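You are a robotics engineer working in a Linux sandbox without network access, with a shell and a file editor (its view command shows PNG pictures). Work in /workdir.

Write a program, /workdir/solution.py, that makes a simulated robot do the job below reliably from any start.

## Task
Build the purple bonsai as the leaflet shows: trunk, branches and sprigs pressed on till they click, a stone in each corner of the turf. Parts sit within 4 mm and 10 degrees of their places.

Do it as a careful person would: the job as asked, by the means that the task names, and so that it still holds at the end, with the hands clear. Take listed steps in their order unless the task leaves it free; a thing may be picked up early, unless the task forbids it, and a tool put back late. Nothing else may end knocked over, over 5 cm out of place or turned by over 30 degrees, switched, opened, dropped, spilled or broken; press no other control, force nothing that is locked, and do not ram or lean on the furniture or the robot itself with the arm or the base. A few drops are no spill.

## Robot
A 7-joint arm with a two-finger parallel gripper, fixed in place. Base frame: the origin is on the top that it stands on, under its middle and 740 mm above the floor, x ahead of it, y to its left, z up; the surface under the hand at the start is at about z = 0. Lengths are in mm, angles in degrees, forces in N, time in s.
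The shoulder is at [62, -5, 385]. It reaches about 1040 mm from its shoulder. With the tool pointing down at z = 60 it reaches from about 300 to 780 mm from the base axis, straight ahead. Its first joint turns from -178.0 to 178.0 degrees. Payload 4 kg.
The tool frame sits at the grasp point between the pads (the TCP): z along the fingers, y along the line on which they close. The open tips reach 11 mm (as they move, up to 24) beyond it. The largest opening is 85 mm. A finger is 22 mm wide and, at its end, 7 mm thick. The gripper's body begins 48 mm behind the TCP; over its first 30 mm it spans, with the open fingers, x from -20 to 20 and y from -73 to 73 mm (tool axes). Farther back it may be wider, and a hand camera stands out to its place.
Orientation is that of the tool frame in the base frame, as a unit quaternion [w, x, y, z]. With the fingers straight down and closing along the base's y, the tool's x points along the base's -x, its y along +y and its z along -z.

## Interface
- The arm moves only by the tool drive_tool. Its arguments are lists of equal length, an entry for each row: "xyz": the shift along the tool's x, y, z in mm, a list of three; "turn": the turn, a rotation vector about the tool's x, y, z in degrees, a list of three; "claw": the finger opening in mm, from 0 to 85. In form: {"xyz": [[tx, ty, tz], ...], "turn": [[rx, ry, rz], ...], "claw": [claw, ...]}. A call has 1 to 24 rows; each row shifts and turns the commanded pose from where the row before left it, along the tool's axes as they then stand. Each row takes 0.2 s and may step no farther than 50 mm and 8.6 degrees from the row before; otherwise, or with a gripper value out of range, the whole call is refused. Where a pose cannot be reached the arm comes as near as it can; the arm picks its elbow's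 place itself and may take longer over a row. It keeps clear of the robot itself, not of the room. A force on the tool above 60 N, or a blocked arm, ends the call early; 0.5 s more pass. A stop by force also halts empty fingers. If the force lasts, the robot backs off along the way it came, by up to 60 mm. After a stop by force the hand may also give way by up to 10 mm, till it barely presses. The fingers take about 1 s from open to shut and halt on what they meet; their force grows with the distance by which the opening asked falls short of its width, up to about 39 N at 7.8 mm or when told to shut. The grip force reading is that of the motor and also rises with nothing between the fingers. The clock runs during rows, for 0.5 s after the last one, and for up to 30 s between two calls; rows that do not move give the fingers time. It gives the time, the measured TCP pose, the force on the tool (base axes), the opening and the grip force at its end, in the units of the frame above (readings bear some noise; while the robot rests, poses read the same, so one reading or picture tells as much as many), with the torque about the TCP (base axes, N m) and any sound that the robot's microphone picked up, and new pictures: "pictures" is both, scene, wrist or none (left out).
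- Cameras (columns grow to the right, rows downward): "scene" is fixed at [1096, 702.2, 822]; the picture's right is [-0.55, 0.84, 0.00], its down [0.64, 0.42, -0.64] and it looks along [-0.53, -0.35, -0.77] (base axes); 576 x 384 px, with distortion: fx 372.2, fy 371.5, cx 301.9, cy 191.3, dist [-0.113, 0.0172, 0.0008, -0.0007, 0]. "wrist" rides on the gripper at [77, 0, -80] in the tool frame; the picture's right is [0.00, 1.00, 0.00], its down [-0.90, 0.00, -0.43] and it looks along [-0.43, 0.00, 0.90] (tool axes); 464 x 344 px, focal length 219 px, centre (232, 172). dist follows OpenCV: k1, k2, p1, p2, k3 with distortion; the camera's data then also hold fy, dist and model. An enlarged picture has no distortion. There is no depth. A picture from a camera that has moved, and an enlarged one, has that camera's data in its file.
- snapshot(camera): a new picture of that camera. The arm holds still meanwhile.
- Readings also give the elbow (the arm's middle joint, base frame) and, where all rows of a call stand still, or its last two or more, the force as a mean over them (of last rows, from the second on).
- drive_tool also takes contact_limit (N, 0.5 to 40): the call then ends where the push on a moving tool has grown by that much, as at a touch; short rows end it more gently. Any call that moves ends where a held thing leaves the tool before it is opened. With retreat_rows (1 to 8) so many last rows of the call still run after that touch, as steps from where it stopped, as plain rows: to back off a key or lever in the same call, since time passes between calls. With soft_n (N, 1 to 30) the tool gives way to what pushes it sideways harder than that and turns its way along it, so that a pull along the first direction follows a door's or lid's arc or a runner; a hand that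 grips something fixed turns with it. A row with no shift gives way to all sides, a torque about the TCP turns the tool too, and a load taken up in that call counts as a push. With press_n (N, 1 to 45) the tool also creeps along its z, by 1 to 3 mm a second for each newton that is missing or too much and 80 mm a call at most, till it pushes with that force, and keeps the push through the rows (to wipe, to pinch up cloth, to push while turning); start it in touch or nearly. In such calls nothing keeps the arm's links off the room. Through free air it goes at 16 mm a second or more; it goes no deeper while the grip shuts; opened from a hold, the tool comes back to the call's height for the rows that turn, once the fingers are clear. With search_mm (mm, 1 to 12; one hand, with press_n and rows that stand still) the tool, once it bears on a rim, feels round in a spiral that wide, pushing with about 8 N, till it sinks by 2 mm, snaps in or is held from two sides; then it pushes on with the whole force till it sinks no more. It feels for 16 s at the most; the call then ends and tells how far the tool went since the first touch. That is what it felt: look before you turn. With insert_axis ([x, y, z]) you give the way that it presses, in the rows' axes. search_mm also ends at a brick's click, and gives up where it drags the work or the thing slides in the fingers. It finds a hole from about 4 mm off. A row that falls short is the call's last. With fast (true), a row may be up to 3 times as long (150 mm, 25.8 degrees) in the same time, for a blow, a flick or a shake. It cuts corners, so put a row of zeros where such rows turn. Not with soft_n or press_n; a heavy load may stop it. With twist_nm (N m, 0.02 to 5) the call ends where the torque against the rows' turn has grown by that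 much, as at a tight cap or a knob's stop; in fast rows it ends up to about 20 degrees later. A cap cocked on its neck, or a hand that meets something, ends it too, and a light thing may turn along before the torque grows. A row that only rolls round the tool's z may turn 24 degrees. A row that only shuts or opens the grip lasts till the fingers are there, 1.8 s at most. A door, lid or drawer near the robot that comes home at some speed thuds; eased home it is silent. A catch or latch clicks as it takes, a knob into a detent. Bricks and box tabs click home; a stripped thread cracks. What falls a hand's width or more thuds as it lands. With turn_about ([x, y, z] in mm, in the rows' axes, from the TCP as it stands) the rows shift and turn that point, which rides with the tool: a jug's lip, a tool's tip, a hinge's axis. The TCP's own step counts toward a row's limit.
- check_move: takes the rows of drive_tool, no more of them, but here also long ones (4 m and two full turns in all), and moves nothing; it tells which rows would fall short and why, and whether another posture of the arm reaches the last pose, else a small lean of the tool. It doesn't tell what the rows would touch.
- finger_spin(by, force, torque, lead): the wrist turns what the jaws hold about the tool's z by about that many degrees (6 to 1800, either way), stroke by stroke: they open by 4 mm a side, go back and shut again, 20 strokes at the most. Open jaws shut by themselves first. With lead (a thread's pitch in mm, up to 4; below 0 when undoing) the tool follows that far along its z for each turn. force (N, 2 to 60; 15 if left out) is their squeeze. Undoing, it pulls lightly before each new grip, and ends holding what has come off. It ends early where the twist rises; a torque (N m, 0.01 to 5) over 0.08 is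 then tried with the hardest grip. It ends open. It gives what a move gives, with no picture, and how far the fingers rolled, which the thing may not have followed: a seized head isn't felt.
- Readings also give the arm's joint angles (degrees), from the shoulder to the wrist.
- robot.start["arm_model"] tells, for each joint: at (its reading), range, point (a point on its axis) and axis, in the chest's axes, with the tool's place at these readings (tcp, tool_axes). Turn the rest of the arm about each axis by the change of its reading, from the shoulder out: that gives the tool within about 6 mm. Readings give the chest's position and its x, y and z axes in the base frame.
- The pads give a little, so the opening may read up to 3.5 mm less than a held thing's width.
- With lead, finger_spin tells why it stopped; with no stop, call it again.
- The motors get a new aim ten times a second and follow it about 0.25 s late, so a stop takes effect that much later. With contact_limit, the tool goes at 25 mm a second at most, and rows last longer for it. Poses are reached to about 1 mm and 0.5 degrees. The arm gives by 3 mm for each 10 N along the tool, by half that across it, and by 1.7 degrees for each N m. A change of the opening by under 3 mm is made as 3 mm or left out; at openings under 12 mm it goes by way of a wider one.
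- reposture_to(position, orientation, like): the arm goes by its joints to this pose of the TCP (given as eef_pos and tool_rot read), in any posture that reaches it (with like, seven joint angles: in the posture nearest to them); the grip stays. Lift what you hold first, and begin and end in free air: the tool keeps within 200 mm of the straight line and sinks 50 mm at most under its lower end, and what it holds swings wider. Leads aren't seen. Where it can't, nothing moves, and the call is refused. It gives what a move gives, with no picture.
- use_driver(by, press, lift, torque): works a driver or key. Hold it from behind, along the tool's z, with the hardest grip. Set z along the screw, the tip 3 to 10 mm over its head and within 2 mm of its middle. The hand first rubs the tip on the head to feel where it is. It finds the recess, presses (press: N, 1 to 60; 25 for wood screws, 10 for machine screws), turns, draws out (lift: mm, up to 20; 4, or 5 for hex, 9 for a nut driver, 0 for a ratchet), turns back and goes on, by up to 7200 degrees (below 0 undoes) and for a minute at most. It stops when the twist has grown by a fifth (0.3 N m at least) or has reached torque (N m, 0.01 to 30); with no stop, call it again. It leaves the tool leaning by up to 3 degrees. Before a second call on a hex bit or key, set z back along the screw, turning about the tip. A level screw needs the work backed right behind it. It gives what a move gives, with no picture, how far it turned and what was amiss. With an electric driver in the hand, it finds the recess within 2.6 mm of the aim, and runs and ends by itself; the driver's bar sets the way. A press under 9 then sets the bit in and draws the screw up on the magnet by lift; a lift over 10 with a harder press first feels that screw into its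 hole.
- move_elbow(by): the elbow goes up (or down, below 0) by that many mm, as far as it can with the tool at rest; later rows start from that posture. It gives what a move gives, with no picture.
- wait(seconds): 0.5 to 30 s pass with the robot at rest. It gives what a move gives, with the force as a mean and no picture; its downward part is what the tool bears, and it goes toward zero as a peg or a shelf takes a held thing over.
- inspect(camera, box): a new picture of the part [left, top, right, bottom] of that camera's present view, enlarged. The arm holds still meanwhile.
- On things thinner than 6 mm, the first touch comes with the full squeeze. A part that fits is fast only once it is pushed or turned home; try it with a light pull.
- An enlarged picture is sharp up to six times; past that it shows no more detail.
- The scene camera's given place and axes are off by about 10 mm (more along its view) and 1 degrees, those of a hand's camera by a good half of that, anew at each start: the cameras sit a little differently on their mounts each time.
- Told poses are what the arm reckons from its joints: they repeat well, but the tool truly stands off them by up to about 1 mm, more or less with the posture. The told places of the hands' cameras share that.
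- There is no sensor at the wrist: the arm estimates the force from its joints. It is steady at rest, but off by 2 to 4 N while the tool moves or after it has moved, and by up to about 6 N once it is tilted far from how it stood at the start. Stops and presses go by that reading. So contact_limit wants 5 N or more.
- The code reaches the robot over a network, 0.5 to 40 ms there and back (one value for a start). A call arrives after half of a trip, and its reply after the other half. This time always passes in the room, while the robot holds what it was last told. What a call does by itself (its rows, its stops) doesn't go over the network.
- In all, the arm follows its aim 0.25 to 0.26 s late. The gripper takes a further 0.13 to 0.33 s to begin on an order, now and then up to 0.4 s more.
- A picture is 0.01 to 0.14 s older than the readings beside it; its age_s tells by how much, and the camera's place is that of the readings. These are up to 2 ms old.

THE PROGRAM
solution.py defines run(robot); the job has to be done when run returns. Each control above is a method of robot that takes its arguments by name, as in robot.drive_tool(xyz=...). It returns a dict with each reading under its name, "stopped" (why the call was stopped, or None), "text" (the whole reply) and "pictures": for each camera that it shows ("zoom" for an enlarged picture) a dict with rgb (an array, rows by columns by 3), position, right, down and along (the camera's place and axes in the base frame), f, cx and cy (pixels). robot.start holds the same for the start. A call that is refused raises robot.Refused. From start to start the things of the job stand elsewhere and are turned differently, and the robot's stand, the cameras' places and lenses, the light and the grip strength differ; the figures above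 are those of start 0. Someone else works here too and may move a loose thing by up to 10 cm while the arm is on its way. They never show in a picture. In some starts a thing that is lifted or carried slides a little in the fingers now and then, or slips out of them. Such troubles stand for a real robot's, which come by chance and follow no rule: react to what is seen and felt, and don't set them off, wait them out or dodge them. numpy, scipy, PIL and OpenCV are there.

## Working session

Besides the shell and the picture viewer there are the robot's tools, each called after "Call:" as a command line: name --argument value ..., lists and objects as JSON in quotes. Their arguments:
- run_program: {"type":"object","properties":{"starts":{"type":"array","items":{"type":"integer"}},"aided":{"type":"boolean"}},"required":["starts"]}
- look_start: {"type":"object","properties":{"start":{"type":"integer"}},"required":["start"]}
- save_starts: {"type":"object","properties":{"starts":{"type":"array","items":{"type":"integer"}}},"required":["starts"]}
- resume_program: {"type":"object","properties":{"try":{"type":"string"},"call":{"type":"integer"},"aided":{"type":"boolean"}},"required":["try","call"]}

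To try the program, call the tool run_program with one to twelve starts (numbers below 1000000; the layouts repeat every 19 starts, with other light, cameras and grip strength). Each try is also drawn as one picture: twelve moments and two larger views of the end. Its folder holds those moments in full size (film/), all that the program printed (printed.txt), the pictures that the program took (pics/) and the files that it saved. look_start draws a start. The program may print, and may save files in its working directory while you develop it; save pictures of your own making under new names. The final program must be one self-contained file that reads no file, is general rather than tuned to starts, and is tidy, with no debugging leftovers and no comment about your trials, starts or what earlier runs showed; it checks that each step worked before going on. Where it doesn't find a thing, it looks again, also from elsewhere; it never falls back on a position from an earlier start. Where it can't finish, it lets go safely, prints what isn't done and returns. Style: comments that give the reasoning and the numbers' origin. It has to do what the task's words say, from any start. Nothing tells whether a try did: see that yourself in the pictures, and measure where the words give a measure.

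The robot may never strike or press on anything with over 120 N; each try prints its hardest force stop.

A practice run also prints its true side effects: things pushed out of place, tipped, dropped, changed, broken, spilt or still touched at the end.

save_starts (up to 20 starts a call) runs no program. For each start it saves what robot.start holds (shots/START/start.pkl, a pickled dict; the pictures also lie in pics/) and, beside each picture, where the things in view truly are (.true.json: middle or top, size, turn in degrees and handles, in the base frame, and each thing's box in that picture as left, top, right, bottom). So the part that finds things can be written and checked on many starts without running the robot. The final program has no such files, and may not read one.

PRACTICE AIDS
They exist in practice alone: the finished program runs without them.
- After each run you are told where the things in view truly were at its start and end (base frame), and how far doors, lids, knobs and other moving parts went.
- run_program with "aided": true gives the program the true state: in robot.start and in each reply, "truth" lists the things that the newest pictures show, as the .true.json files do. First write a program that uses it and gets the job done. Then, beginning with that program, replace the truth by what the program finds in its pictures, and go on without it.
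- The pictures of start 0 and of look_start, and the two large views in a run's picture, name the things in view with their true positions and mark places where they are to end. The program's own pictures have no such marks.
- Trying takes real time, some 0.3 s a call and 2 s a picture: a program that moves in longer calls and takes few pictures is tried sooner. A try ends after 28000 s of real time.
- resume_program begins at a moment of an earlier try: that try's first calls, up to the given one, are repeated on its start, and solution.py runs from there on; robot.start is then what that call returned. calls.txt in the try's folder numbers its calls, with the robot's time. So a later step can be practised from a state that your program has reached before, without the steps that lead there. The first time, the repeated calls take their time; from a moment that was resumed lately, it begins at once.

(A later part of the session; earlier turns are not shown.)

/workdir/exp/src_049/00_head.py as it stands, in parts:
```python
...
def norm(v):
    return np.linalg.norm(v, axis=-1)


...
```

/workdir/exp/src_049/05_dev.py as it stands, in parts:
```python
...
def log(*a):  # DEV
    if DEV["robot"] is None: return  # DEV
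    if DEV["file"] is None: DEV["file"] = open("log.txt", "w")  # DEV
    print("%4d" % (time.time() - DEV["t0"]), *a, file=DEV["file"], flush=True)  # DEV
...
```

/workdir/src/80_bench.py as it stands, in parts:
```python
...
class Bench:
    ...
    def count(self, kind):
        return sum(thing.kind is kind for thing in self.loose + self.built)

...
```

```bash
cd /workdir && cmp solution.py exp/final_059.py && echo final-in-place && cat tmp/chk.py tmp/ends.py
```

```text
final-in-place
import sys,re,numpy as np
# reads "truly, at the end" lines from stdin and measures them in the planter's frame
for line in sys.stdin:
    if 'planter' not in line: continue
    T=[(n.strip(),np.array(eval(p)),float(a)) for n,p,a in re.findall(r'([a-z ]+) middle (\[[^\]]+\]), turned (\S+) degrees',line)]
    _,P,A=T[0]; c,s=np.cos(np.radians(A)),np.sin(np.radians(A)); R=np.array([[c,s],[-s,c]])
    w=lambda a:(a+180)%360-180
    st=[(np.linalg.norm(np.abs(R@(p-P)[:2])-[74,34]),w(a-A),p[2]) for n,p,a in T if 'stone' in n]
    print(line.split()[0],'stones',len(st),'worst %.1f mm %.0f deg'%(max(x[0] for x in st),max(abs(x[1]) for x in st)),'z',{x[2] for x in st},
          '| limbs',[(n.split()[0],*(R@(p-P)[:2]).round().astype(int).tolist(),int(p[2]),int(w(a-A))) for n,p,a in T if 'branch' in n or 'trunk' in n],
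          '| sprigs z',sorted(int(p[2]) for n,p,a in T if 'sprig' in n))
import sys,glob,cv2,numpy as np,os
# the last three pictures that each try took (its look over the finished tree), side by side
rows=[]
for R in sorted(glob.glob('/workdir/runs/'+sys.argv[1]+'_*')):
    fs=sorted(glob.glob(R+'/pics/*.png'),key=lambda f:int(os.path.basename(f).split('_')[0]))
    ims=[cv2.imread(f) for f in fs[-24:]]
    def purple(im):
        b,g,r=np.moveaxis(im.astype(int),-1,0); m=((r>g+15)&(b>g+10)&(r<150)).astype(np.uint8)
        return m.mean()
    film=cv2.imread(R+'/film.png')[600:,:640]
    tiles=[cv2.resize(film,(460,288))]+[cv2.resize(im,(388,288)) for im in ims[-11:-8]]
    row=np.hstack(tiles); cv2.putText(row,R.split('_')[-1],(3,18),0,0.7,(0,255,255),2); rows.append(row)
cv2.imwrite('/workdir/tmp/a.png',np.vstack(rows))
```

Call:
run_program --starts '[135,136,138]'

```text
start 135: the simulator could not run this start; take another

start 136: the program ran to its end; ended at 2142 s after 1339 calls; force stops 0; side effects: none; picture: runs/059_start136/film.png
truly, at the start (base frame, mm): tree planter middle [577.0, -220.0, 41.0], turned -136.0 degrees; marble stone middle [711.0, -97.0, 10.0], turned -149.0 degrees; marble stone middle [551.0, 100.0, 10.0], turned -6.0 degrees; marble stone middle [452.0, -315.0, 10.0], turned -19.0 degrees; marble stone middle [598.0, 7.0, 10.0], turned 60.0 degrees; wrapped trunk middle [775.0, -617.0, 35.0], turned 126.0 degrees; long branch middle [775.0, -424.0, 50.0], turned 143.0 degrees; short branch middle [837.0, -295.0, 33.0], turned -117.0 degrees; forked branch middle [690.0, -310.0, 23.0], turned -43.0 degrees; round sprig middle [648.0, -55.0, 21.0], turned 153.0 degrees; round sprig middle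 [509.0, -55.0, 21.0], turned -149.0 degrees; round sprig middle [361.0, -124.0, 21.0], turned 123.0 degrees; round sprig middle [426.0, 79.0, 35.0], turned -157.0 degrees; round sprig middle [494.0, 49.0, 35.0], turned -96.0 degrees; round sprig middle [304.0, 219.0, 21.0], turned 7.0 degrees; round sprig middle [439.0, -145.0, 21.0], turned -25.0 degrees
truly, at the end (base frame, mm): tree planter middle [577.0, -220.0, 41.0], turned -136.0 degrees; marble stone middle [606.0, -146.0, 66.0], turned -138.0 degrees; marble stone middle [653.0, -195.0, 66.0], turned -137.0 degrees; marble stone middle [500.0, -247.0, 66.0], turned -131.0 degrees; marble stone middle [548.0, -296.0, 66.0], turned -137.0 degrees; wrapped trunk middle [595.0, -226.0, 153.0], turned -136.0 degrees; long branch middle [647.0, -152.0, 163.0], turned -136.0 degrees; short branch middle [525.0, -270.0, 182.0], turned -137.0 degrees; forked branch middle [640.0, -265.0, 203.0], turned -135.0 degrees; round sprig middle [615.0, -285.0, 259.0], turned 143.0 degrees; round sprig middle [656.0, -238.0, 255.0], turned 155.0 degrees; round sprig middle [684.0, -116.0, 201.0], turned 38.0 degrees; round sprig middle [576.0, -205.0, 260.0], turned 104.0 degrees; round sprig middle [546.0, -296.0, 237.0], turned 121.0 degrees; round sprig middle [630.0, -121.0, 213.0], turned 46.0 degrees; round sprig middle [502.0, -245.0, 231.0], turned 19.0 degrees
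The bonsai is built.

start 138: the program ran to its end; ended at 1934 s after 1232 calls; force stops 0; side effects: none; picture: runs/059_start138/film.png
truly, at the start (base frame, mm): tree planter middle [536.0, -228.0, 41.0], turned 119.0 degrees; marble stone middle [731.0, -210.0, 10.0], turned 103.0 degrees; marble stone middle [351.0, -240.0, 10.0], turned 115.0 degrees; marble stone middle [565.0, -43.0, 10.0], turned -154.0 degrees; marble stone middle [690.0, -164.0, 10.0], turned -90.0 degrees; wrapped trunk middle [822.0, -583.0, 35.0], turned -73.0 degrees; long branch middle [800.0, -441.0, 50.0], turned 121.0 degrees; short branch middle [940.0, -411.0, 33.0], turned -171.0 degrees; forked branch middle [636.0, -541.0, 20.0], turned 52.0 degrees; round sprig middle [524.0, 137.0, 21.0], turned 39.0 degrees; round sprig middle [384.0, 253.0, 21.0], turned -156.0 degrees; round sprig middle [396.0, 127.0, 35.0], turned 97.0 degrees; round sprig middle [633.0, 30.0, 21.0], turned -23.0 degrees; round sprig middle [442.0, -109.0, 21.0], turned -26.0 degrees; round sprig middle [515.0, 5.0, 21.0], turned 81.0 degrees; round sprig middle [686.0, -38.0, 21.0], turned 79.0 degrees
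truly, at the end (base frame, mm): tree planter middle [536.0, -228.0, 41.0], turned 119.0 degrees; marble stone middle [543.0, -309.0, 66.0], turned 120.0 degrees; marble stone middle [470.0, -179.0, 66.0], turned 121.0 degrees; marble stone middle [530.0, -147.0, 66.0], turned 120.0 degrees; marble stone middle [601.0, -276.0, 66.0], turned 120.0 degrees; wrapped trunk middle [526.0, -244.0, 153.0], turned 118.0 degrees; long branch middle [583.0, -314.0, 163.0], turned 119.0 degrees; short branch middle [502.0, -166.0, 182.0], turned 120.0 degrees; forked branch middle [476.0, -276.0, 203.0], turned 120.0 degrees; round sprig middle [443.0, -295.0, 240.0], turned 12.0 degrees; round sprig middle [499.0, -299.0, 255.0], turned 105.0 degrees; round sprig middle [464.0, -248.0, 259.0], turned 22.0 degrees; round sprig middle [480.0, -127.0, 218.0], turned 28.0 degrees; round sprig middle [555.0, -334.0, 219.0], turned -10.0 degrees; round sprig middle [617.0, -306.0, 213.0], turned -14.0 degrees; round sprig middle [531.0, -148.0, 231.0], turned 32.0 degrees
The bonsai is built.
```

```bash
cd /workdir && ls runs | grep ^059; ls runs/059_start135 2>/dev/null; python tmp/chk.py <<'EOF'
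136 : tree planter middle [577.0, -220.0, 41.0], turned -136.0 degrees; marble stone middle [606.0, -146.0, 66.0], turned -138.0 degrees; marble stone middle [653.0, -195.0, 66.0], turned -137.0 degrees; marble stone middle [500.0, -247.0, 66.0], turned -131.0 degrees; marble stone middle [548.0, -296.0, 66.0], turned -137.0 degrees; wrapped trunk middle [595.0, -226.0, 153.0], turned -136.0 degrees; long branch middle [647.0, -152.0, 163.0], turned -136.0 degrees; short branch middle [525.0, -270.0, 182.0], turned -137.0 degrees; forked branch middle [640.0, -265.0, 203.0], turned -135.0 degrees; round sprig middle [615.0, -285.0, 259.0], turned 143.0 degrees; round sprig middle [656.0, -238.0, 255.0], turned 155.0 degrees; round sprig middle [684.0, -116.0, 201.0], turned 38.0 degrees; round sprig middle [576.0, -205.0, 260.0], turned 104.0 degrees; round sprig middle [546.0, -296.0, 237.0], turned 121.0 degrees; round sprig middle [630.0, -121.0, 213.0], turned 46.0 degrees; round sprig middle [502.0, -245.0, 231.0], turned 19.0 degrees
138 : tree planter middle [536.0, -228.0, 41.0], turned 119.0 degrees; marble stone middle [543.0, -309.0, 66.0], turned 120.0 degrees; marble stone middle [470.0, -179.0, 66.0], turned 121.0 degrees; marble stone middle [530.0, -147.0, 66.0], turned 120.0 degrees; marble stone middle [601.0, -276.0, 66.0], turned 120.0 degrees; wrapped trunk middle [526.0, -244.0, 153.0], turned 118.0 degrees; long branch middle [583.0, -314.0, 163.0], turned 119.0 degrees; short branch middle [502.0, -166.0, 182.0], turned 120.0 degrees; forked branch middle [476.0, -276.0, 203.0], turned 120.0 degrees; round sprig middle [443.0, -295.0, 240.0], turned 12.0 degrees; round sprig middle [499.0, -299.0, 255.0], turned 105.0 degrees; round sprig middle [464.0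, -248.0, 259.0], turned 22.0 degrees; round sprig middle [480.0, -127.0, 218.0], turned 28.0 degrees; round sprig middle [555.0, -334.0, 219.0], turned -10.0 degrees; round sprig middle [617.0, -306.0, 213.0], turned -14.0 degrees; round sprig middle [531.0, -148.0, 231.0], turned 32.0 degrees
EOF
python tmp/ends.py 059; free -m | head -2
```

```text
059_start136
059_start138
136 stones 4 worst 2.1 mm 5 deg z {np.float64(66.0)} | limbs [('wrapped', -9, 17, 153, 0), ('long', -98, 0, 163, 0), ('short', 72, 0, 182, -1), ('forked', -14, 76, 203, 1)] | sprigs z [201, 213, 231, 237, 255, 259, 260]
138 stones 4 worst 0.9 mm 2 deg z {np.float64(66.0)} | limbs [('wrapped', -9, 17, 153, -1), ('long', -98, 1, 163, 0), ('short', 71, 0, 182, 1), ('forked', -13, 76, 203, 1)] | sprigs z [213, 218, 219, 231, 240, 255, 259]
               total        used        free      shared  buff/cache   available
Mem:            3984         427        3455          13         374        3557
```

View /workdir/tmp/a.png

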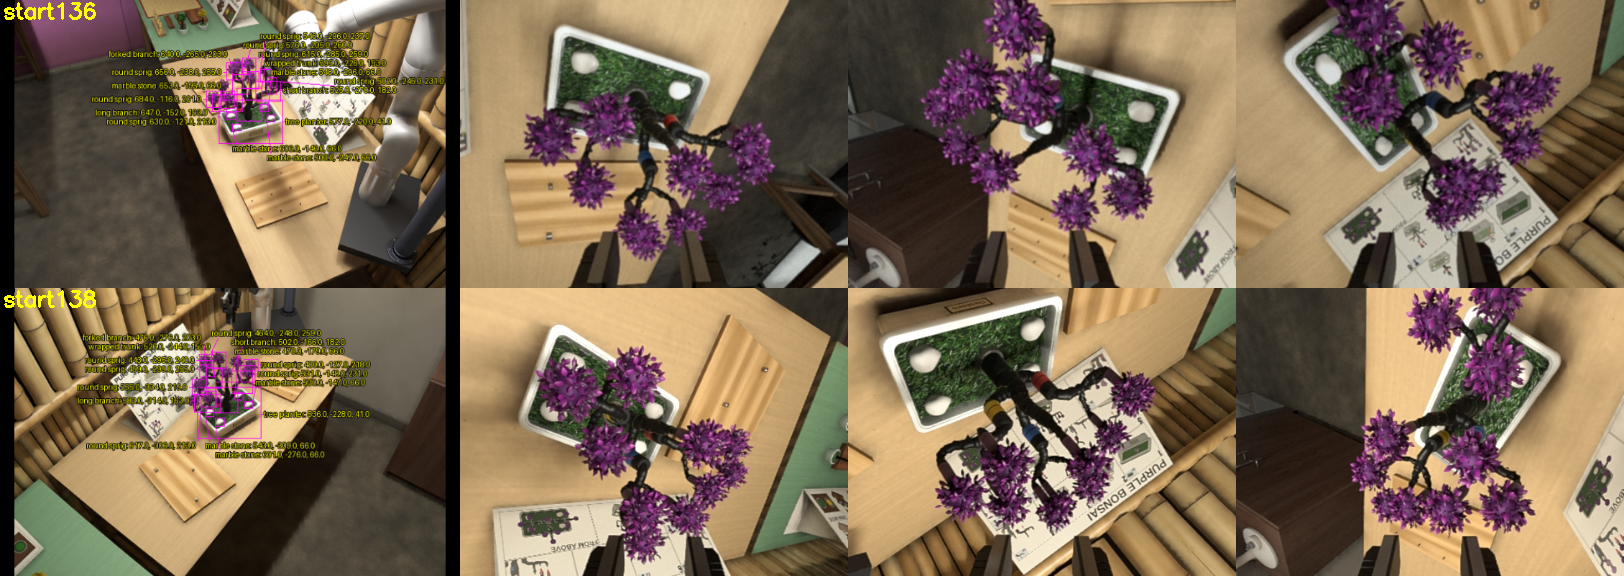

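Call:
run_program --starts '[154,125,123,126]'

```text
start 154: the program ran to its end; ended at 2075 s after 1292 calls; force stops 0; side effects: none; picture: runs/060_start154/film.png
truly, at the start (base frame, mm): tree planter middle [526.0, 242.0, 41.0], turned -178.0 degrees; marble stone middle [486.0, 99.0, 10.0], turned -130.0 degrees; marble stone middle [434.0, 369.0, 10.0], turned -76.0 degrees; marble stone middle [585.0, 423.0, 10.0], turned 152.0 degrees; marble stone middle [654.0, 404.0, 10.0], turned 111.0 degrees; wrapped trunk middle [976.0, 303.0, 43.0], turned -33.0 degrees; long branch middle [869.0, 257.0, 50.0], turned -168.0 degrees; short branch middle [823.0, 360.0, 49.0], turned -168.0 degrees; forked branch middle [846.0, 131.0, 33.0], turned -70.0 degrees; round sprig middle [286.0, 101.0, 21.0], turned 56.0 degrees; round sprig middle [503.0, 400.0, 21.0], turned -137.0 degrees; round sprig middle [364.0, 199.0, 21.0], turned -147.0 degrees; round sprig middle [237.0, 210.0, 35.0], turned 59.0 degrees; round sprig middle [67.0, 440.0, 21.0], turned -58.0 degrees; round sprig middle [194.0, 466.0, 21.0], turned -13.0 degrees; round sprig middle [338.0, 402.0, 21.0], turned 84.0 degrees
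truly, at the end (base frame, mm): tree planter middle [526.0, 242.0, 41.0], turned -178.0 degrees; marble stone middle [453.0, 206.0, 66.0], turned 178.0 degrees; marble stone middle [600.0, 210.0, 66.0], turned -180.0 degrees; marble stone middle [599.0, 278.0, 66.0], turned 178.0 degrees; marble stone middle [451.0, 274.0, 66.0], turned -177.0 degrees; wrapped trunk middle [535.0, 225.0, 153.0], turned -180.0 degrees; long branch middle [623.0, 242.0, 163.0], turned 179.0 degrees; short branch middle [454.0, 240.0, 182.0], turned -177.0 degrees; forked branch middle [539.0, 167.0, 203.0], turned 180.0 degrees; round sprig middle [676.0, 241.0, 201.0], turned -167.0 degrees; round sprig middle [539.0, 128.0, 240.0], turned 41.0 degrees; round sprig middle [452.0, 274.0, 231.0], turned 28.0 degrees; round sprig middle [536.0, 254.0, 260.0], turned 90.0 degrees; round sprig middle [508.0, 170.0, 259.0], turned 55.0 degrees; round sprig middle [410.0, 237.0, 218.0], turned 54.0 degrees; round sprig middle [570.0, 174.0, 255.0], turned 38.0 degrees
The bonsai is built.

start 125: the program ran to its end; ended at 1860 s after 1190 calls; force stops 0; side effects: none; picture: runs/060_start125/film.png
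truly, at the start (base frame, mm): tree planter middle [489.0, 189.0, 41.0], turned -126.0 degrees; marble stone middle [685.0, 443.0, 10.0], turned -83.0 degrees; marble stone middle [313.0, 252.0, 10.0], turned 64.0 degrees; marble stone middle [567.0, 389.0, 10.0], turned -75.0 degrees; marble stone middle [343.0, 467.0, 10.0], turned -126.0 degrees; wrapped trunk middle [909.0, 98.0, 34.0], turned -39.0 degrees; long branch middle [779.0, 247.0, 50.0], turned -177.0 degrees; short branch middle [821.0, 386.0, 33.0], turned -98.0 degrees; forked branch middle [715.0, 130.0, 33.0], turned -42.0 degrees; round sprig middle [-49.0, 246.0, 21.0], turned -159.0 degrees; round sprig middle [325.0, 329.0, 21.0], turned 5.0 degrees; round sprig middle [0.0, 395.0, 21.0], turned -178.0 degrees; round sprig middle [514.0, 461.0, 21.0], turned -77.0 degrees; round sprig middle [167.0, 268.0, 35.0], turned 82.0 degrees; round sprig middle [327.0, 134.0, 21.0], turned -5.0 degrees; round sprig middle [70.0, 423.0, 21.0], turned -33.0 degrees
truly, at the end (base frame, mm): tree planter middle [489.0, 189.0, 41.0], turned -126.0 degrees; marble stone middle [471.0, 108.0, 66.0], turned -123.0 degrees; marble stone middle [419.0, 149.0, 66.0], turned -126.0 degrees; marble stone middle [505.0, 269.0, 66.0], turned -129.0 degrees; marble stone middle [560.0, 229.0, 66.0], turned -125.0 degrees; wrapped trunk middle [508.0, 186.0, 153.0], turned -127.0 degrees; long branch middle [548.0, 267.0, 163.0], turned -127.0 degrees; short branch middle [447.0, 131.0, 182.0], turned -125.0 degrees; forked branch middle [558.0, 154.0, 203.0], turned -126.0 degrees; round sprig middle [419.0, 150.0, 231.0], turned -72.0 degrees; round sprig middle [526.0, 295.0, 213.0], turned 82.0 degrees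; round sprig middle [579.0, 309.0, 201.0], turned 90.0 degrees; round sprig middle [536.0, 131.0, 259.0], turned 78.0 degrees; round sprig middle [570.0, 184.0, 255.0], turned 166.0 degrees; round sprig middle [421.0, 95.0, 218.0], turned 48.0 degrees; round sprig middle [578.0, 250.0, 219.0], turned 16.0 degrees
The bonsai is built.

start 123: the program ran to its end; ended at 2570 s after 1646 calls; force stops 0; side effects: none; picture: runs/060_start123/film.png
truly, at the start (base frame, mm): tree planter middle [427.0, 259.0, 41.0], turned -98.0 degrees; marble stone middle [564.0, 176.0, 10.0], turned -146.0 degrees; marble stone middle [511.0, 90.0, 10.0], turned 83.0 degrees; marble stone middle [629.0, 171.0, 10.0], turned -109.0 degrees; marble stone middle [557.0, 430.0, 10.0], turned -120.0 degrees; wrapped trunk middle [1019.0, 82.0, 40.0], turned 115.0 degrees; long branch middle [884.0, 158.0, 50.0], turned 168.0 degrees; short branch middle [879.0, 310.0, 33.0], turned -160.0 degrees; forked branch middle [733.0, 28.0, 25.0], turned 142.0 degrees; round sprig middle [201.0, 103.0, 21.0], turned 100.0 degrees; round sprig middle [108.0, 451.0, 21.0], turned -49.0 degrees; round sprig middle [143.0, 232.0, 35.0], turned 180.0 degrees; round sprig middle [186.0, 327.0, 35.0], turned 71.0 degrees; round sprig middle [257.0, 73.0, 21.0], turned -168.0 degrees; round sprig middle [75.0, 355.0, 35.0], turned 81.0 degrees; round sprig middle [389.0, 442.0, 21.0], turned 65.0 degrees
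truly, at the end (base frame, mm): tree planter middle [427.0, 259.0, 41.0], turned -98.0 degrees; marble stone middle [471.0, 328.0, 66.0], turned -101.0 degrees; marble stone middle [450.0, 181.0, 66.0], turned -100.0 degrees; marble stone middle [404.0, 337.0, 66.0], turned -100.0 degrees; marble stone middle [382.0, 191.0, 66.0], turned -101.0 degrees; wrapped trunk middle [445.0, 265.0, 153.0], turned -99.0 degrees; long branch middle [442.0, 356.0, 163.0], turned -99.0 degrees; short branch middle [415.0, 188.0, 182.0], turned -98.0 degrees; forked branch middle [503.0, 260.0, 203.0], turned -98.0 degrees; round sprig middle [476.0, 354.0, 219.0], turned -49.0 degrees; round sprig middle [416.0, 271.0, 260.0], turned 65.0 degrees; round sprig middle [449.0, 181.0, 237.0], turned -168.0 degrees; round sprig middle [541.0, 255.0, 240.0], turned 67.0 degrees; round sprig middle [451.0, 407.0, 201.0], turned 71.0 degrees; round sprig middle [495.0, 230.0, 259.0], turned 146.0 degrees; round sprig middle [410.0, 370.0, 213.0], turned 103.0 degrees
The bonsai is built.

start 126: the program ran to its end; ended at 1925 s after 1232 calls; force stops 0; side effects: none; picture: runs/060_start126/film.png
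truly, at the start (base frame, mm): tree planter middle [520.0, 240.0, 41.0], turned 180.0 degrees; marble stone middle [689.0, 336.0, 10.0], turned 62.0 degrees; marble stone middle [553.0, 89.0, 10.0], turned 77.0 degrees; marble stone middle [682.0, 257.0, 10.0], turned 145.0 degrees; marble stone middle [448.0, 367.0, 10.0], turned 156.0 degrees; wrapped trunk middle [1027.0, 173.0, 34.0], turned 2.0 degrees; long branch middle [887.0, 294.0, 50.0], turned 169.0 degrees; short branch middle [911.0, 443.0, 25.0], turned 29.0 degrees; forked branch middle [779.0, 98.0, 19.0], turned 168.0 degrees; round sprig middle [600.0, 358.0, 21.0], turned -117.0 degrees; round sprig middle [50.0, 331.0, 21.0], turned -59.0 degrees; round sprig middle [362.0, 408.0, 21.0], turned -51.0 degrees; round sprig middle [519.0, 471.0, 21.0], turned -61.0 degrees; round sprig middle [58.0, 414.0, 21.0], turned -105.0 degrees; round sprig middle [247.0, 312.0, 35.0], turned 110.0 degrees; round sprig middle [102.0, 483.0, 21.0], turned 114.0 degrees
truly, at the end (base frame, mm): tree planter middle [520.0, 240.0, 41.0], turned -180.0 degrees; marble stone middle [594.0, 206.0, 66.0], turned 179.0 degrees; marble stone middle [594.0, 274.0, 66.0], turned 180.0 degrees; marble stone middle [448.0, 206.0, 66.0], turned 180.0 degrees; marble stone middle [446.0, 273.0, 66.0], turned -179.0 degrees; wrapped trunk middle [529.0, 223.0, 153.0], turned 180.0 degrees; long branch middle [618.0, 239.0, 163.0], turned 180.0 degrees; short branch middle [449.0, 238.0, 182.0], turned -176.0 degrees; forked branch middle [533.0, 164.0, 203.0], turned 180.0 degrees; round sprig middle [532.0, 126.0, 240.0], turned 18.0 degrees; round sprig middle [448.0, 204.0, 237.0], turned -21.0 degrees; round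 sprig middle [446.0, 272.0, 231.0], turned 25.0 degrees; round sprig middle [670.0, 239.0, 201.0], turned 53.0 degrees; round sprig middle [628.0, 273.0, 213.0], turned 28.0 degrees; round sprig middle [502.0, 168.0, 259.0], turned 40.0 degrees; round sprig middle [530.0, 252.0, 260.0], turned -126.0 degrees
The bonsai is built.
```

```bash
cd /workdir; cat > tmp/chk2.py <<'EOF'
import sys,re,numpy as np
# every listed part against its nominal place in the planter's frame, and sprigs also against their own branch
rot=lambda a:np.array([[np.cos(np.radians(a)),-np.sin(np.radians(a))],[np.sin(np.radians(a)),np.cos(np.radians(a))]])
w=lambda a:(a+180)%360-180
ST={'long':((-50,0),180,62,[(100,0,44),(57,34,56),(52,-34,62)],(-98,0)),'short':((32,0),0,82,[(84,0,42),(40,-34,54),(42,34,60)],(71.5,0)),'forked':((-12,42),90,102,[(72,0,44),(26,31,58),(30,-31,62)],(-13.3,76))}
for line in sys.stdin:
    if 'planter' not in line: continue
    T=[(n.strip(),np.array(eval(p)),float(a)) for n,p,a in re.findall(r'([a-z ]+) middle (\[[^\]]+\]), turned (\S+) degrees',line)]
    _,P,A=T[0]; L=lambda p:np.r_[rot(-A)@(p-P)[:2],p[2]]
    st=[(np.linalg.norm(np.abs(L(p)[:2])-[74,34]),w(a-A),p[2]) for n,p,a in T if 'stone' in n]
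    nom=[('trunk',np.array([-10,-12,260.6]))]+[(k,np.r_[np.array(b)+rot(az)@pin[:2],64.6+z+pin[2]+30]) for k,(b,az,z,pins,_) in ST.items() for pin in pins]
    dev=[]
    for n,p,a in T:
        if 'sprig' in n:
            d=[np.linalg.norm(L(p)-q) for _,q in nom]; dev.append((nom[int(np.argmin(d))][0][0]+str(int(np.argmin(d))),round(float(min(d)),1)))
    print(line.split()[0],'stones worst %.1f mm %.0f deg'%(max(x[0] for x in st),max(abs(x[1]) for x in st)),len(st),'| turns',[int(w(a-A)) for n,p,a in T if 'branch' in n or 'trunk' in n],
      'off',[round(float(np.linalg.norm(L(p)[:2]-ST[n.split()[0]][4])),1) for n,p,a in T if 'branch' in n],'| sprigs',' '.join('%s:%.1f'%d for d in sorted(dev)))
EOF
cat > tmp/ends_059.txt <<'EOF'
136 : tree planter middle [577.0, -220.0, 41.0], turned -136.0 degrees; marble stone middle [606.0, -146.0, 66.0], turned -138.0 degrees; marble stone middle [653.0, -195.0, 66.0], turned -137.0 degrees; marble stone middle [500.0, -247.0, 66.0], turned -131.0 degrees; marble stone middle [548.0, -296.0, 66.0], turned -137.0 degrees; wrapped trunk middle [595.0, -226.0, 153.0], turned -136.0 degrees; long branch middle [647.0, -152.0, 163.0], turned -136.0 degrees; short branch middle [525.0, -270.0, 182.0], turned -137.0 degrees; forked branch middle [640.0, -265.0, 203.0], turned -135.0 degrees; round sprig middle [615.0, -285.0, 259.0], turned 143.0 degrees; round sprig middle [656.0, -238.0, 255.0], turned 155.0 degrees; round sprig middle [684.0, -116.0, 201.0], turned 38.0 degrees; round sprig middle [576.0, -205.0, 260.0], turned 104.0 degrees; round sprig middle [546.0, -296.0, 237.0], turned 121.0 degrees; round sprig middle [630.0, -121.0, 213.0], turned 46.0 degrees; round sprig middle [502.0, -245.0, 231.0], turned 19.0 degrees
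138 : tree planter middle [536.0, -228.0, 41.0], turned 119.0 degrees; marble stone middle [543.0, -309.0, 66.0], turned 120.0 degrees; marble stone middle [470.0, -179.0, 66.0], turned 121.0 degrees; marble stone middle [530.0, -147.0, 66.0], turned 120.0 degrees; marble stone middle [601.0, -276.0, 66.0], turned 120.0 degrees; wrapped trunk middle [526.0, -244.0, 153.0], turned 118.0 degrees; long branch middle [583.0, -314.0, 163.0], turned 119.0 degrees; short branch middle [502.0, -166.0, 182.0], turned 120.0 degrees; forked branch middle [476.0, -276.0, 203.0], turned 120.0 degrees; round sprig middle [443.0, -295.0, 240.0], turned 12.0 degrees; round sprig middle [499.0, -299.0, 255.0], turned 105.0 degrees; round sprig middle [464.0, -248.0, 259.0], turned 22.0 degrees; round sprig middle [480.0, -127.0, 218.0], turned 28.0 degrees; round sprig middle [555.0, -334.0, 219.0], turned -10.0 degrees; round sprig middle [617.0, -306.0, 213.0], turned -14.0 degrees; round sprig middle [531.0, -148.0, 231.0], turned 32.0 degrees
154 : tree planter middle [526.0, 242.0, 41.0], turned -178.0 degrees; marble stone middle [453.0, 206.0, 66.0], turned 178.0 degrees; marble stone middle [600.0, 210.0, 66.0], turned -180.0 degrees; marble stone middle [599.0, 278.0, 66.0], turned 178.0 degrees; marble stone middle [451.0, 274.0, 66.0], turned -177.0 degrees; wrapped trunk middle [535.0, 225.0, 153.0], turned -180.0 degrees; long branch middle [623.0, 242.0, 163.0], turned 179.0 degrees; short branch middle [454.0, 240.0, 182.0], turned -177.0 degrees; forked branch middle [539.0, 167.0, 203.0], turned 180.0 degrees; round sprig middle [676.0, 241.0, 201.0], turned -167.0 degrees; round sprig middle [539.0, 128.0, 240.0], turned 41.0 degrees; round sprig middle [452.0, 274.0, 231.0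], turned 28.0 degrees; round sprig middle [536.0, 254.0, 260.0], turned 90.0 degrees; round sprig middle [508.0, 170.0, 259.0], turned 55.0 degrees; round sprig middle [410.0, 237.0, 218.0], turned 54.0 degrees; round sprig middle [570.0, 174.0, 255.0], turned 38.0 degrees
125 : tree planter middle [489.0, 189.0, 41.0], turned -126.0 degrees; marble stone middle [471.0, 108.0, 66.0], turned -123.0 degrees; marble stone middle [419.0, 149.0, 66.0], turned -126.0 degrees; marble stone middle [505.0, 269.0, 66.0], turned -129.0 degrees; marble stone middle [560.0, 229.0, 66.0], turned -125.0 degrees; wrapped trunk middle [508.0, 186.0, 153.0], turned -127.0 degrees; long branch middle [548.0, 267.0, 163.0], turned -127.0 degrees; short branch middle [447.0, 131.0, 182.0], turned -125.0 degrees; forked branch middle [558.0, 154.0, 203.0], turned -126.0 degrees; round sprig middle [419.0, 150.0, 231.0], turned -72.0 degrees; round sprig middle [526.0, 295.0, 213.0], turned 82.0 degrees; round sprig middle [579.0, 309.0, 201.0], turned 90.0 degrees; round sprig middle [536.0, 131.0, 259.0], turned 78.0 degrees; round sprig middle [570.0, 184.0, 255.0], turned 166.0 degrees; round sprig middle [421.0, 95.0, 218.0], turned 48.0 degrees; round sprig middle [578.0, 250.0, 219.0], turned 16.0 degrees
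123 : tree planter middle [427.0, 259.0, 41.0], turned -98.0 degrees; marble stone middle [471.0, 328.0, 66.0], turned -101.0 degrees; marble stone middle [450.0, 181.0, 66.0], turned -100.0 degrees; marble stone middle [404.0, 337.0, 66.0], turned -100.0 degrees; marble stone middle [382.0, 191.0, 66.0], turned -101.0 degrees; wrapped trunk middle [445.0, 265.0, 153.0], turned -99.0 degrees; long branch middle [442.0, 356.0, 163.0], turned -99.0 degrees; short branch middle [415.0, 188.0, 182.0], turned -98.0 degrees; forked branch middle [503.0, 260.0, 203.0], turned -98.0 degrees; round sprig middle [476.0, 354.0, 219.0], turned -49.0 degrees; round sprig middle [416.0, 271.0, 260.0], turned 65.0 degrees; round sprig middle [449.0, 181.0, 237.0], turned -168.0 degrees; round sprig middle [541.0, 255.0, 240.0], turned 67.0 degrees; round sprig middle [451.0, 407.0, 201.0], turned 71.0 degrees; round sprig middle [495.0, 230.0, 259.0], turned 146.0 degrees; round sprig middle [410.0, 370.0, 213.0], turned 103.0 degrees
126 : tree planter middle [520.0, 240.0, 41.0], turned -180.0 degrees; marble stone middle [594.0, 206.0, 66.0], turned 179.0 degrees; marble stone middle [594.0, 274.0, 66.0], turned 180.0 degrees; marble stone middle [448.0, 206.0, 66.0], turned 180.0 degrees; marble stone middle [446.0, 273.0, 66.0], turned -179.0 degrees; wrapped trunk middle [529.0, 223.0, 153.0], turned 180.0 degrees; long branch middle [618.0, 239.0, 163.0], turned 180.0 degrees; short branch middle [449.0, 238.0, 182.0], turned -176.0 degrees; forked branch middle [533.0, 164.0, 203.0], turned 180.0 degrees; round sprig middle [532.0, 126.0, 240.0], turned 18.0 degrees; round sprig middle [448.0, 204.0, 237.0], turned -21.0 degrees; round sprig middle [446.0, 272.0, 231.0], turned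 25.0 degrees; round sprig middle [670.0, 239.0, 201.0], turned 53.0 degrees; round sprig middle [628.0, 273.0, 213.0], turned 28.0 degrees; round sprig middle [502.0, 168.0, 259.0], turned 40.0 degrees; round sprig middle [530.0, 252.0, 260.0], turned -126.0 degrees
EOF
python tmp/chk2.py < tmp/ends_059.txt; python tmp/ends.py 060
```

```text
136 stones worst 2.1 mm 5 deg 4 | turns [0, 0, -1, 1] off [0.5, 0.7, 0.8] | sprigs f8:1.4 f9:1.7 l1:1.0 l2:0.6 s5:0.8 s6:1.5 t0:0.8
138 stones worst 0.9 mm 2 deg 4 | turns [-1, 0, 1, 1] off [0.6, 0.9, 0.5] | sprigs f7:1.6 f8:1.7 f9:1.8 l2:1.2 l3:0.9 s4:0.8 s5:0.7
154 stones worst 1.3 mm 4 deg 4 | turns [-2, -3, 1, -2] off [3.5, 0.7, 3.0] | sprigs f7:3.1 f8:2.1 f9:1.7 l1:6.2 s4:1.1 s5:1.1 t0:0.8
125 stones worst 2.3 mm 3 deg 4 | turns [-1, -1, 1, 0] off [1.9, 0.2, 1.1] | sprigs f8:0.8 f9:0.5 l1:2.3 l2:1.8 l3:2.2 s4:0.6 s5:0.9
123 stones worst 1.2 mm 3 deg 4 | turns [-1, -1, 0, 0] off [1.4, 2.1, 1.9] | sprigs f7:0.8 f9:0.8 l1:3.2 l2:1.8 l3:1.8 s6:1.4 t0:0.9
126 stones worst 2.0 mm 1 deg 4 | turns [0, 0, 4, 0] off [1.0, 2.1, 0.3] | sprigs f7:0.6 f9:1.1 l1:1.1 l2:1.5 s5:2.9 s6:2.9 t0:0.6
```

View /workdir/tmp/a.png

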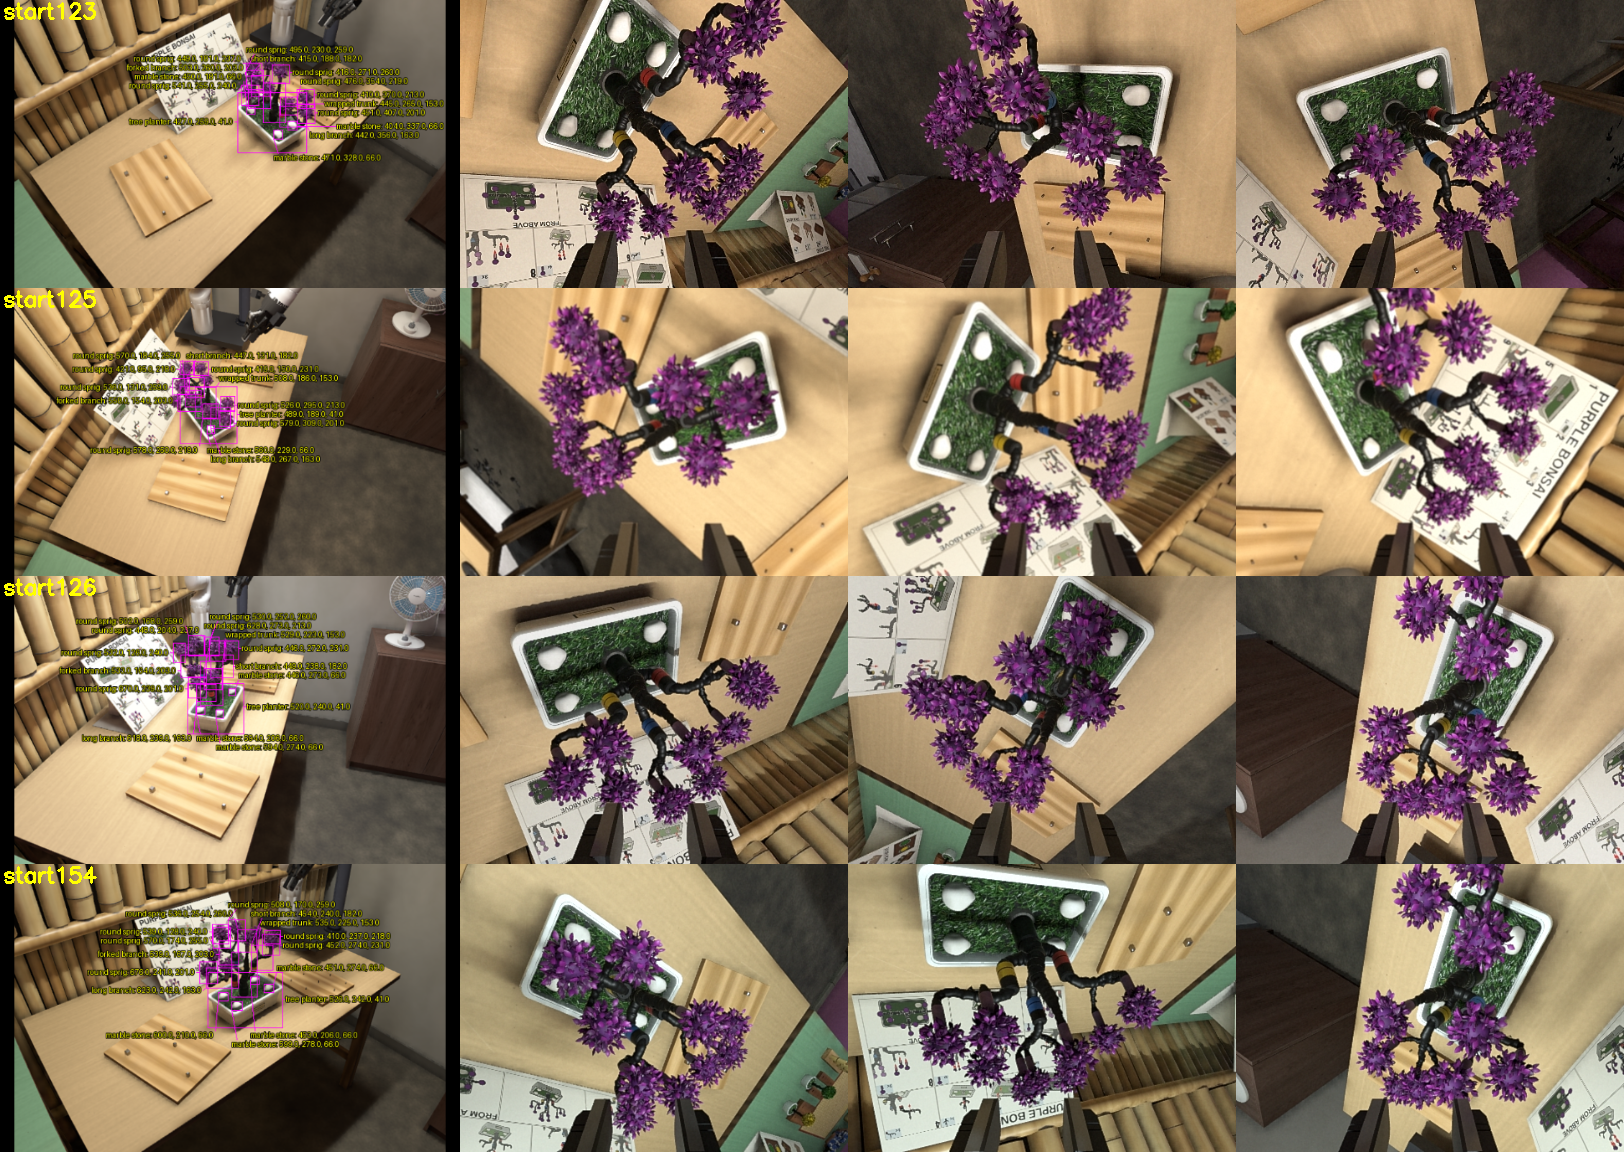

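```bash
cd /workdir; cat > tmp/t76.py <<'EOF'
import re,glob,numpy as np
rows=[]
for f in sorted(glob.glob('/workdir/runs/0[34]*/log.txt')):
    run=f.split('/')[3]
    if run[:3]<'033': continue
    txt=open(f).read()
    for m in re.finditer(r'===== (trunk|long branch|short branch|forked branch)\n(.*?)(?= ===== |\Z)',txt,re.S):
        b=m.group(2)
        ch=re.findall(r'check \[([^\]]+)\] \[([^\]]+)\] match ([\d.]+)',b)
        g=re.findall(r'grip \d+ cost [\d.]+ width ([\d.]+) z in part \[([^\]]+)\] at \[([^\]]+)\]',b)
        lu=re.findall(r'line up: held \[([^\]]+)\] \[([^\]]+)\] match ([\d.]+)',b)
        if not ch or not g or not lu: continue
        last=b[b.rfind('line up: held'):]
        n=lambda s:np.array(s.split(),float)
        rows.append((run,m.group(1).split()[0],'above' if 'presses [' in last else 'hand',float(g[-1][0]),n(g[-1][2]),n(ch[-1][1])[2],n(ch[-1][0]),last.count('aimed'),'TROUBLE' in last))
for part in ('trunk','long','short','forked'):
    for how in ('hand','above'):
        v=np.array([r[5] for r in rows if r[1]==part and r[2]==how])
        if len(v): print(part,how,len(v),'mean %.2f sd %.2f'%(v.mean(),v.std()),np.sort(v).tolist())
print([ (r[0],r[1],r[2],r[3],r[5],r[7]) for r in rows if abs(r[5])>1.7])
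EOF
python tmp/t76.py; grep -c "truth" runs/03[3-8]*/log.txt runs/04*/log.txt | grep -v ":0" | head; cat src/05_dev.py | cut -c1-260
```

```text
trunk hand 5 mean 0.46 sd 0.64 [-0.6, 0.2, 0.5, 1.0, 1.2]
trunk above 27 mean 0.20 sd 0.70 [-2.2, -0.7, -0.4, -0.4, -0.4, -0.4, -0.1, -0.1, 0.0, 0.0, 0.0, 0.1, 0.1, 0.2, 0.4, 0.5, 0.5, 0.5, 0.6, 0.7, 0.7, 0.8, 0.8, 0.9, 0.9, 1.2, 1.3]
long hand 22 mean -0.36 sd 0.33 [-1.2, -0.8, -0.8, -0.6, -0.6, -0.6, -0.5, -0.5, -0.5, -0.5, -0.5, -0.4, -0.2, -0.2, -0.2, -0.1, -0.0, 0.0, -0.0, 0.0, 0.1, 0.1]
long above 10 mean -0.53 sd 0.53 [-1.5, -0.9, -0.9, -0.8, -0.7, -0.5, -0.5, -0.0, 0.1, 0.4]
short hand 26 mean 0.22 sd 0.70 [-1.0, -0.7, -0.3, -0.3, -0.3, -0.2, -0.2, -0.2, -0.1, 0.0, 0.0, 0.0, 0.0, 0.1, 0.1, 0.2, 0.3, 0.3, 0.4, 0.6, 0.6, 0.9, 0.9, 1.0, 1.0, 2.7]
short above 8 mean -0.30 sd 0.35 [-0.7, -0.6, -0.5, -0.4, -0.3, -0.2, -0.2, 0.5]
forked hand 33 mean -0.01 sd 0.54 [-1.7, -1.6, -0.7, -0.7, -0.6, -0.3, -0.2, -0.2, -0.2, -0.2, -0.1, -0.1, -0.0, -0.0, -0.0, 0.1, 0.2, 0.2, 0.2, 0.2, 0.2, 0.2, 0.3, 0.3, 0.3, 0.4, 0.4, 0.4, 0.5, 0.5, 0.5, 0.6, 0.7]
forked above 2 mean -0.55 sd 0.05 [-0.6, -0.5]
[('037_start70', 'short', 'hand', 21.0, np.float64(2.7), 3), ('040_start120', 'trunk', 'above', 21.0, np.float64(-2.2), 2)]
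runs/033_start23/log.txt:117
runs/033_start25/log.txt:27
runs/033_start45/log.txt:121
runs/033_start48/log.txt:126
runs/033_start54/log.txt:112
runs/034_start25/log.txt:118
runs/034_start37/log.txt:134
runs/034_start46/log.txt:129
runs/034_start49/log.txt:131
runs/034_start51/log.txt:120
import pickle, time, sys, traceback  # DEV
np.set_printoptions(precision=1, suppress=True, linewidth=200)  # DEV
DEV = dict(file=None, views=[], tag="", robot=None, t0=time.time())  # DEV
def log(*a):  # DEV
    if DEV["robot"] is None: return  # DEV
    if DEV["file"] is None: DEV["file"] = open("log.txt", "w")  # DEV
    print("%4d" % (time.time() - DEV["t0"]), *a, file=DEV["file"], flush=True)  # DEV
def brief(r):  # DEV
    known = ("t:", "eef_pos", "tool_rot", "ft_force", "mean force", "moment", "grip", "joint angles", "elbow", "chest")  # DEV
    extra = " | ".join(l for l in r["text"].splitlines() if not l.startswith(known))  # DEV
    return "t%.0f %s F%s w%.1f %s" % (r["t"], r["eef_pos"], r["ft_force"], r["grip_width"], extra[:330])  # DEV
def keep(view, picture, arm):  # DEV
    view.number = len(DEV["views"]) + 1  # DEV
    DEV["views"].append(dict({k: v for k, v in picture.items() if k != "rgb"}, tool=None if view.fixed else view.tool, pose=view.pose, opening=arm.opening, q=arm.joints, arm_tool=arm.tool, tag=DEV["tag"], sum=int(picture["rgb"].sum())))  # DEV
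    log("picture", view.number, DEV["tag"], "f%d" % picture["f"])  # DEV
def save(name, thing):  # DEV
    pickle.dump(thing, open(name + ".pkl", "wb"))  # DEV
def note_truth(part, tool=np.eye(4)):  # DEV
    things = DEV.get("truth") or []  # DEV
    things = things["things"] if isinstance(things, dict) else things  # DEV
    T = tool @ part.pose  # DEV
    centre = {"sprig": (0, 0, 30), "stone": (0, 0, 10), "trunk": (1, 17, 89), "long branch": (48, -1, 37), "short branch": (39.5, 0, 36), "forked branch": (34, 0, 37)}[part.kind.name]  # DEV
    mine = apply(T, centre)  # DEV
    near = [t for t in things if part.kind.name in t["name"]]  # DEV
    if near: t = min(near, key=lambda t: norm(t["centre"] - mine)); log("   truth", t["centre"], t["yaw"], t["tilt"], "err", mine - t["centre"], "az %.0f tilt %.0f" % (azimuth_of(T[:3, 0]), angle_between(T[:3, 2], UP)))  # DEV
```

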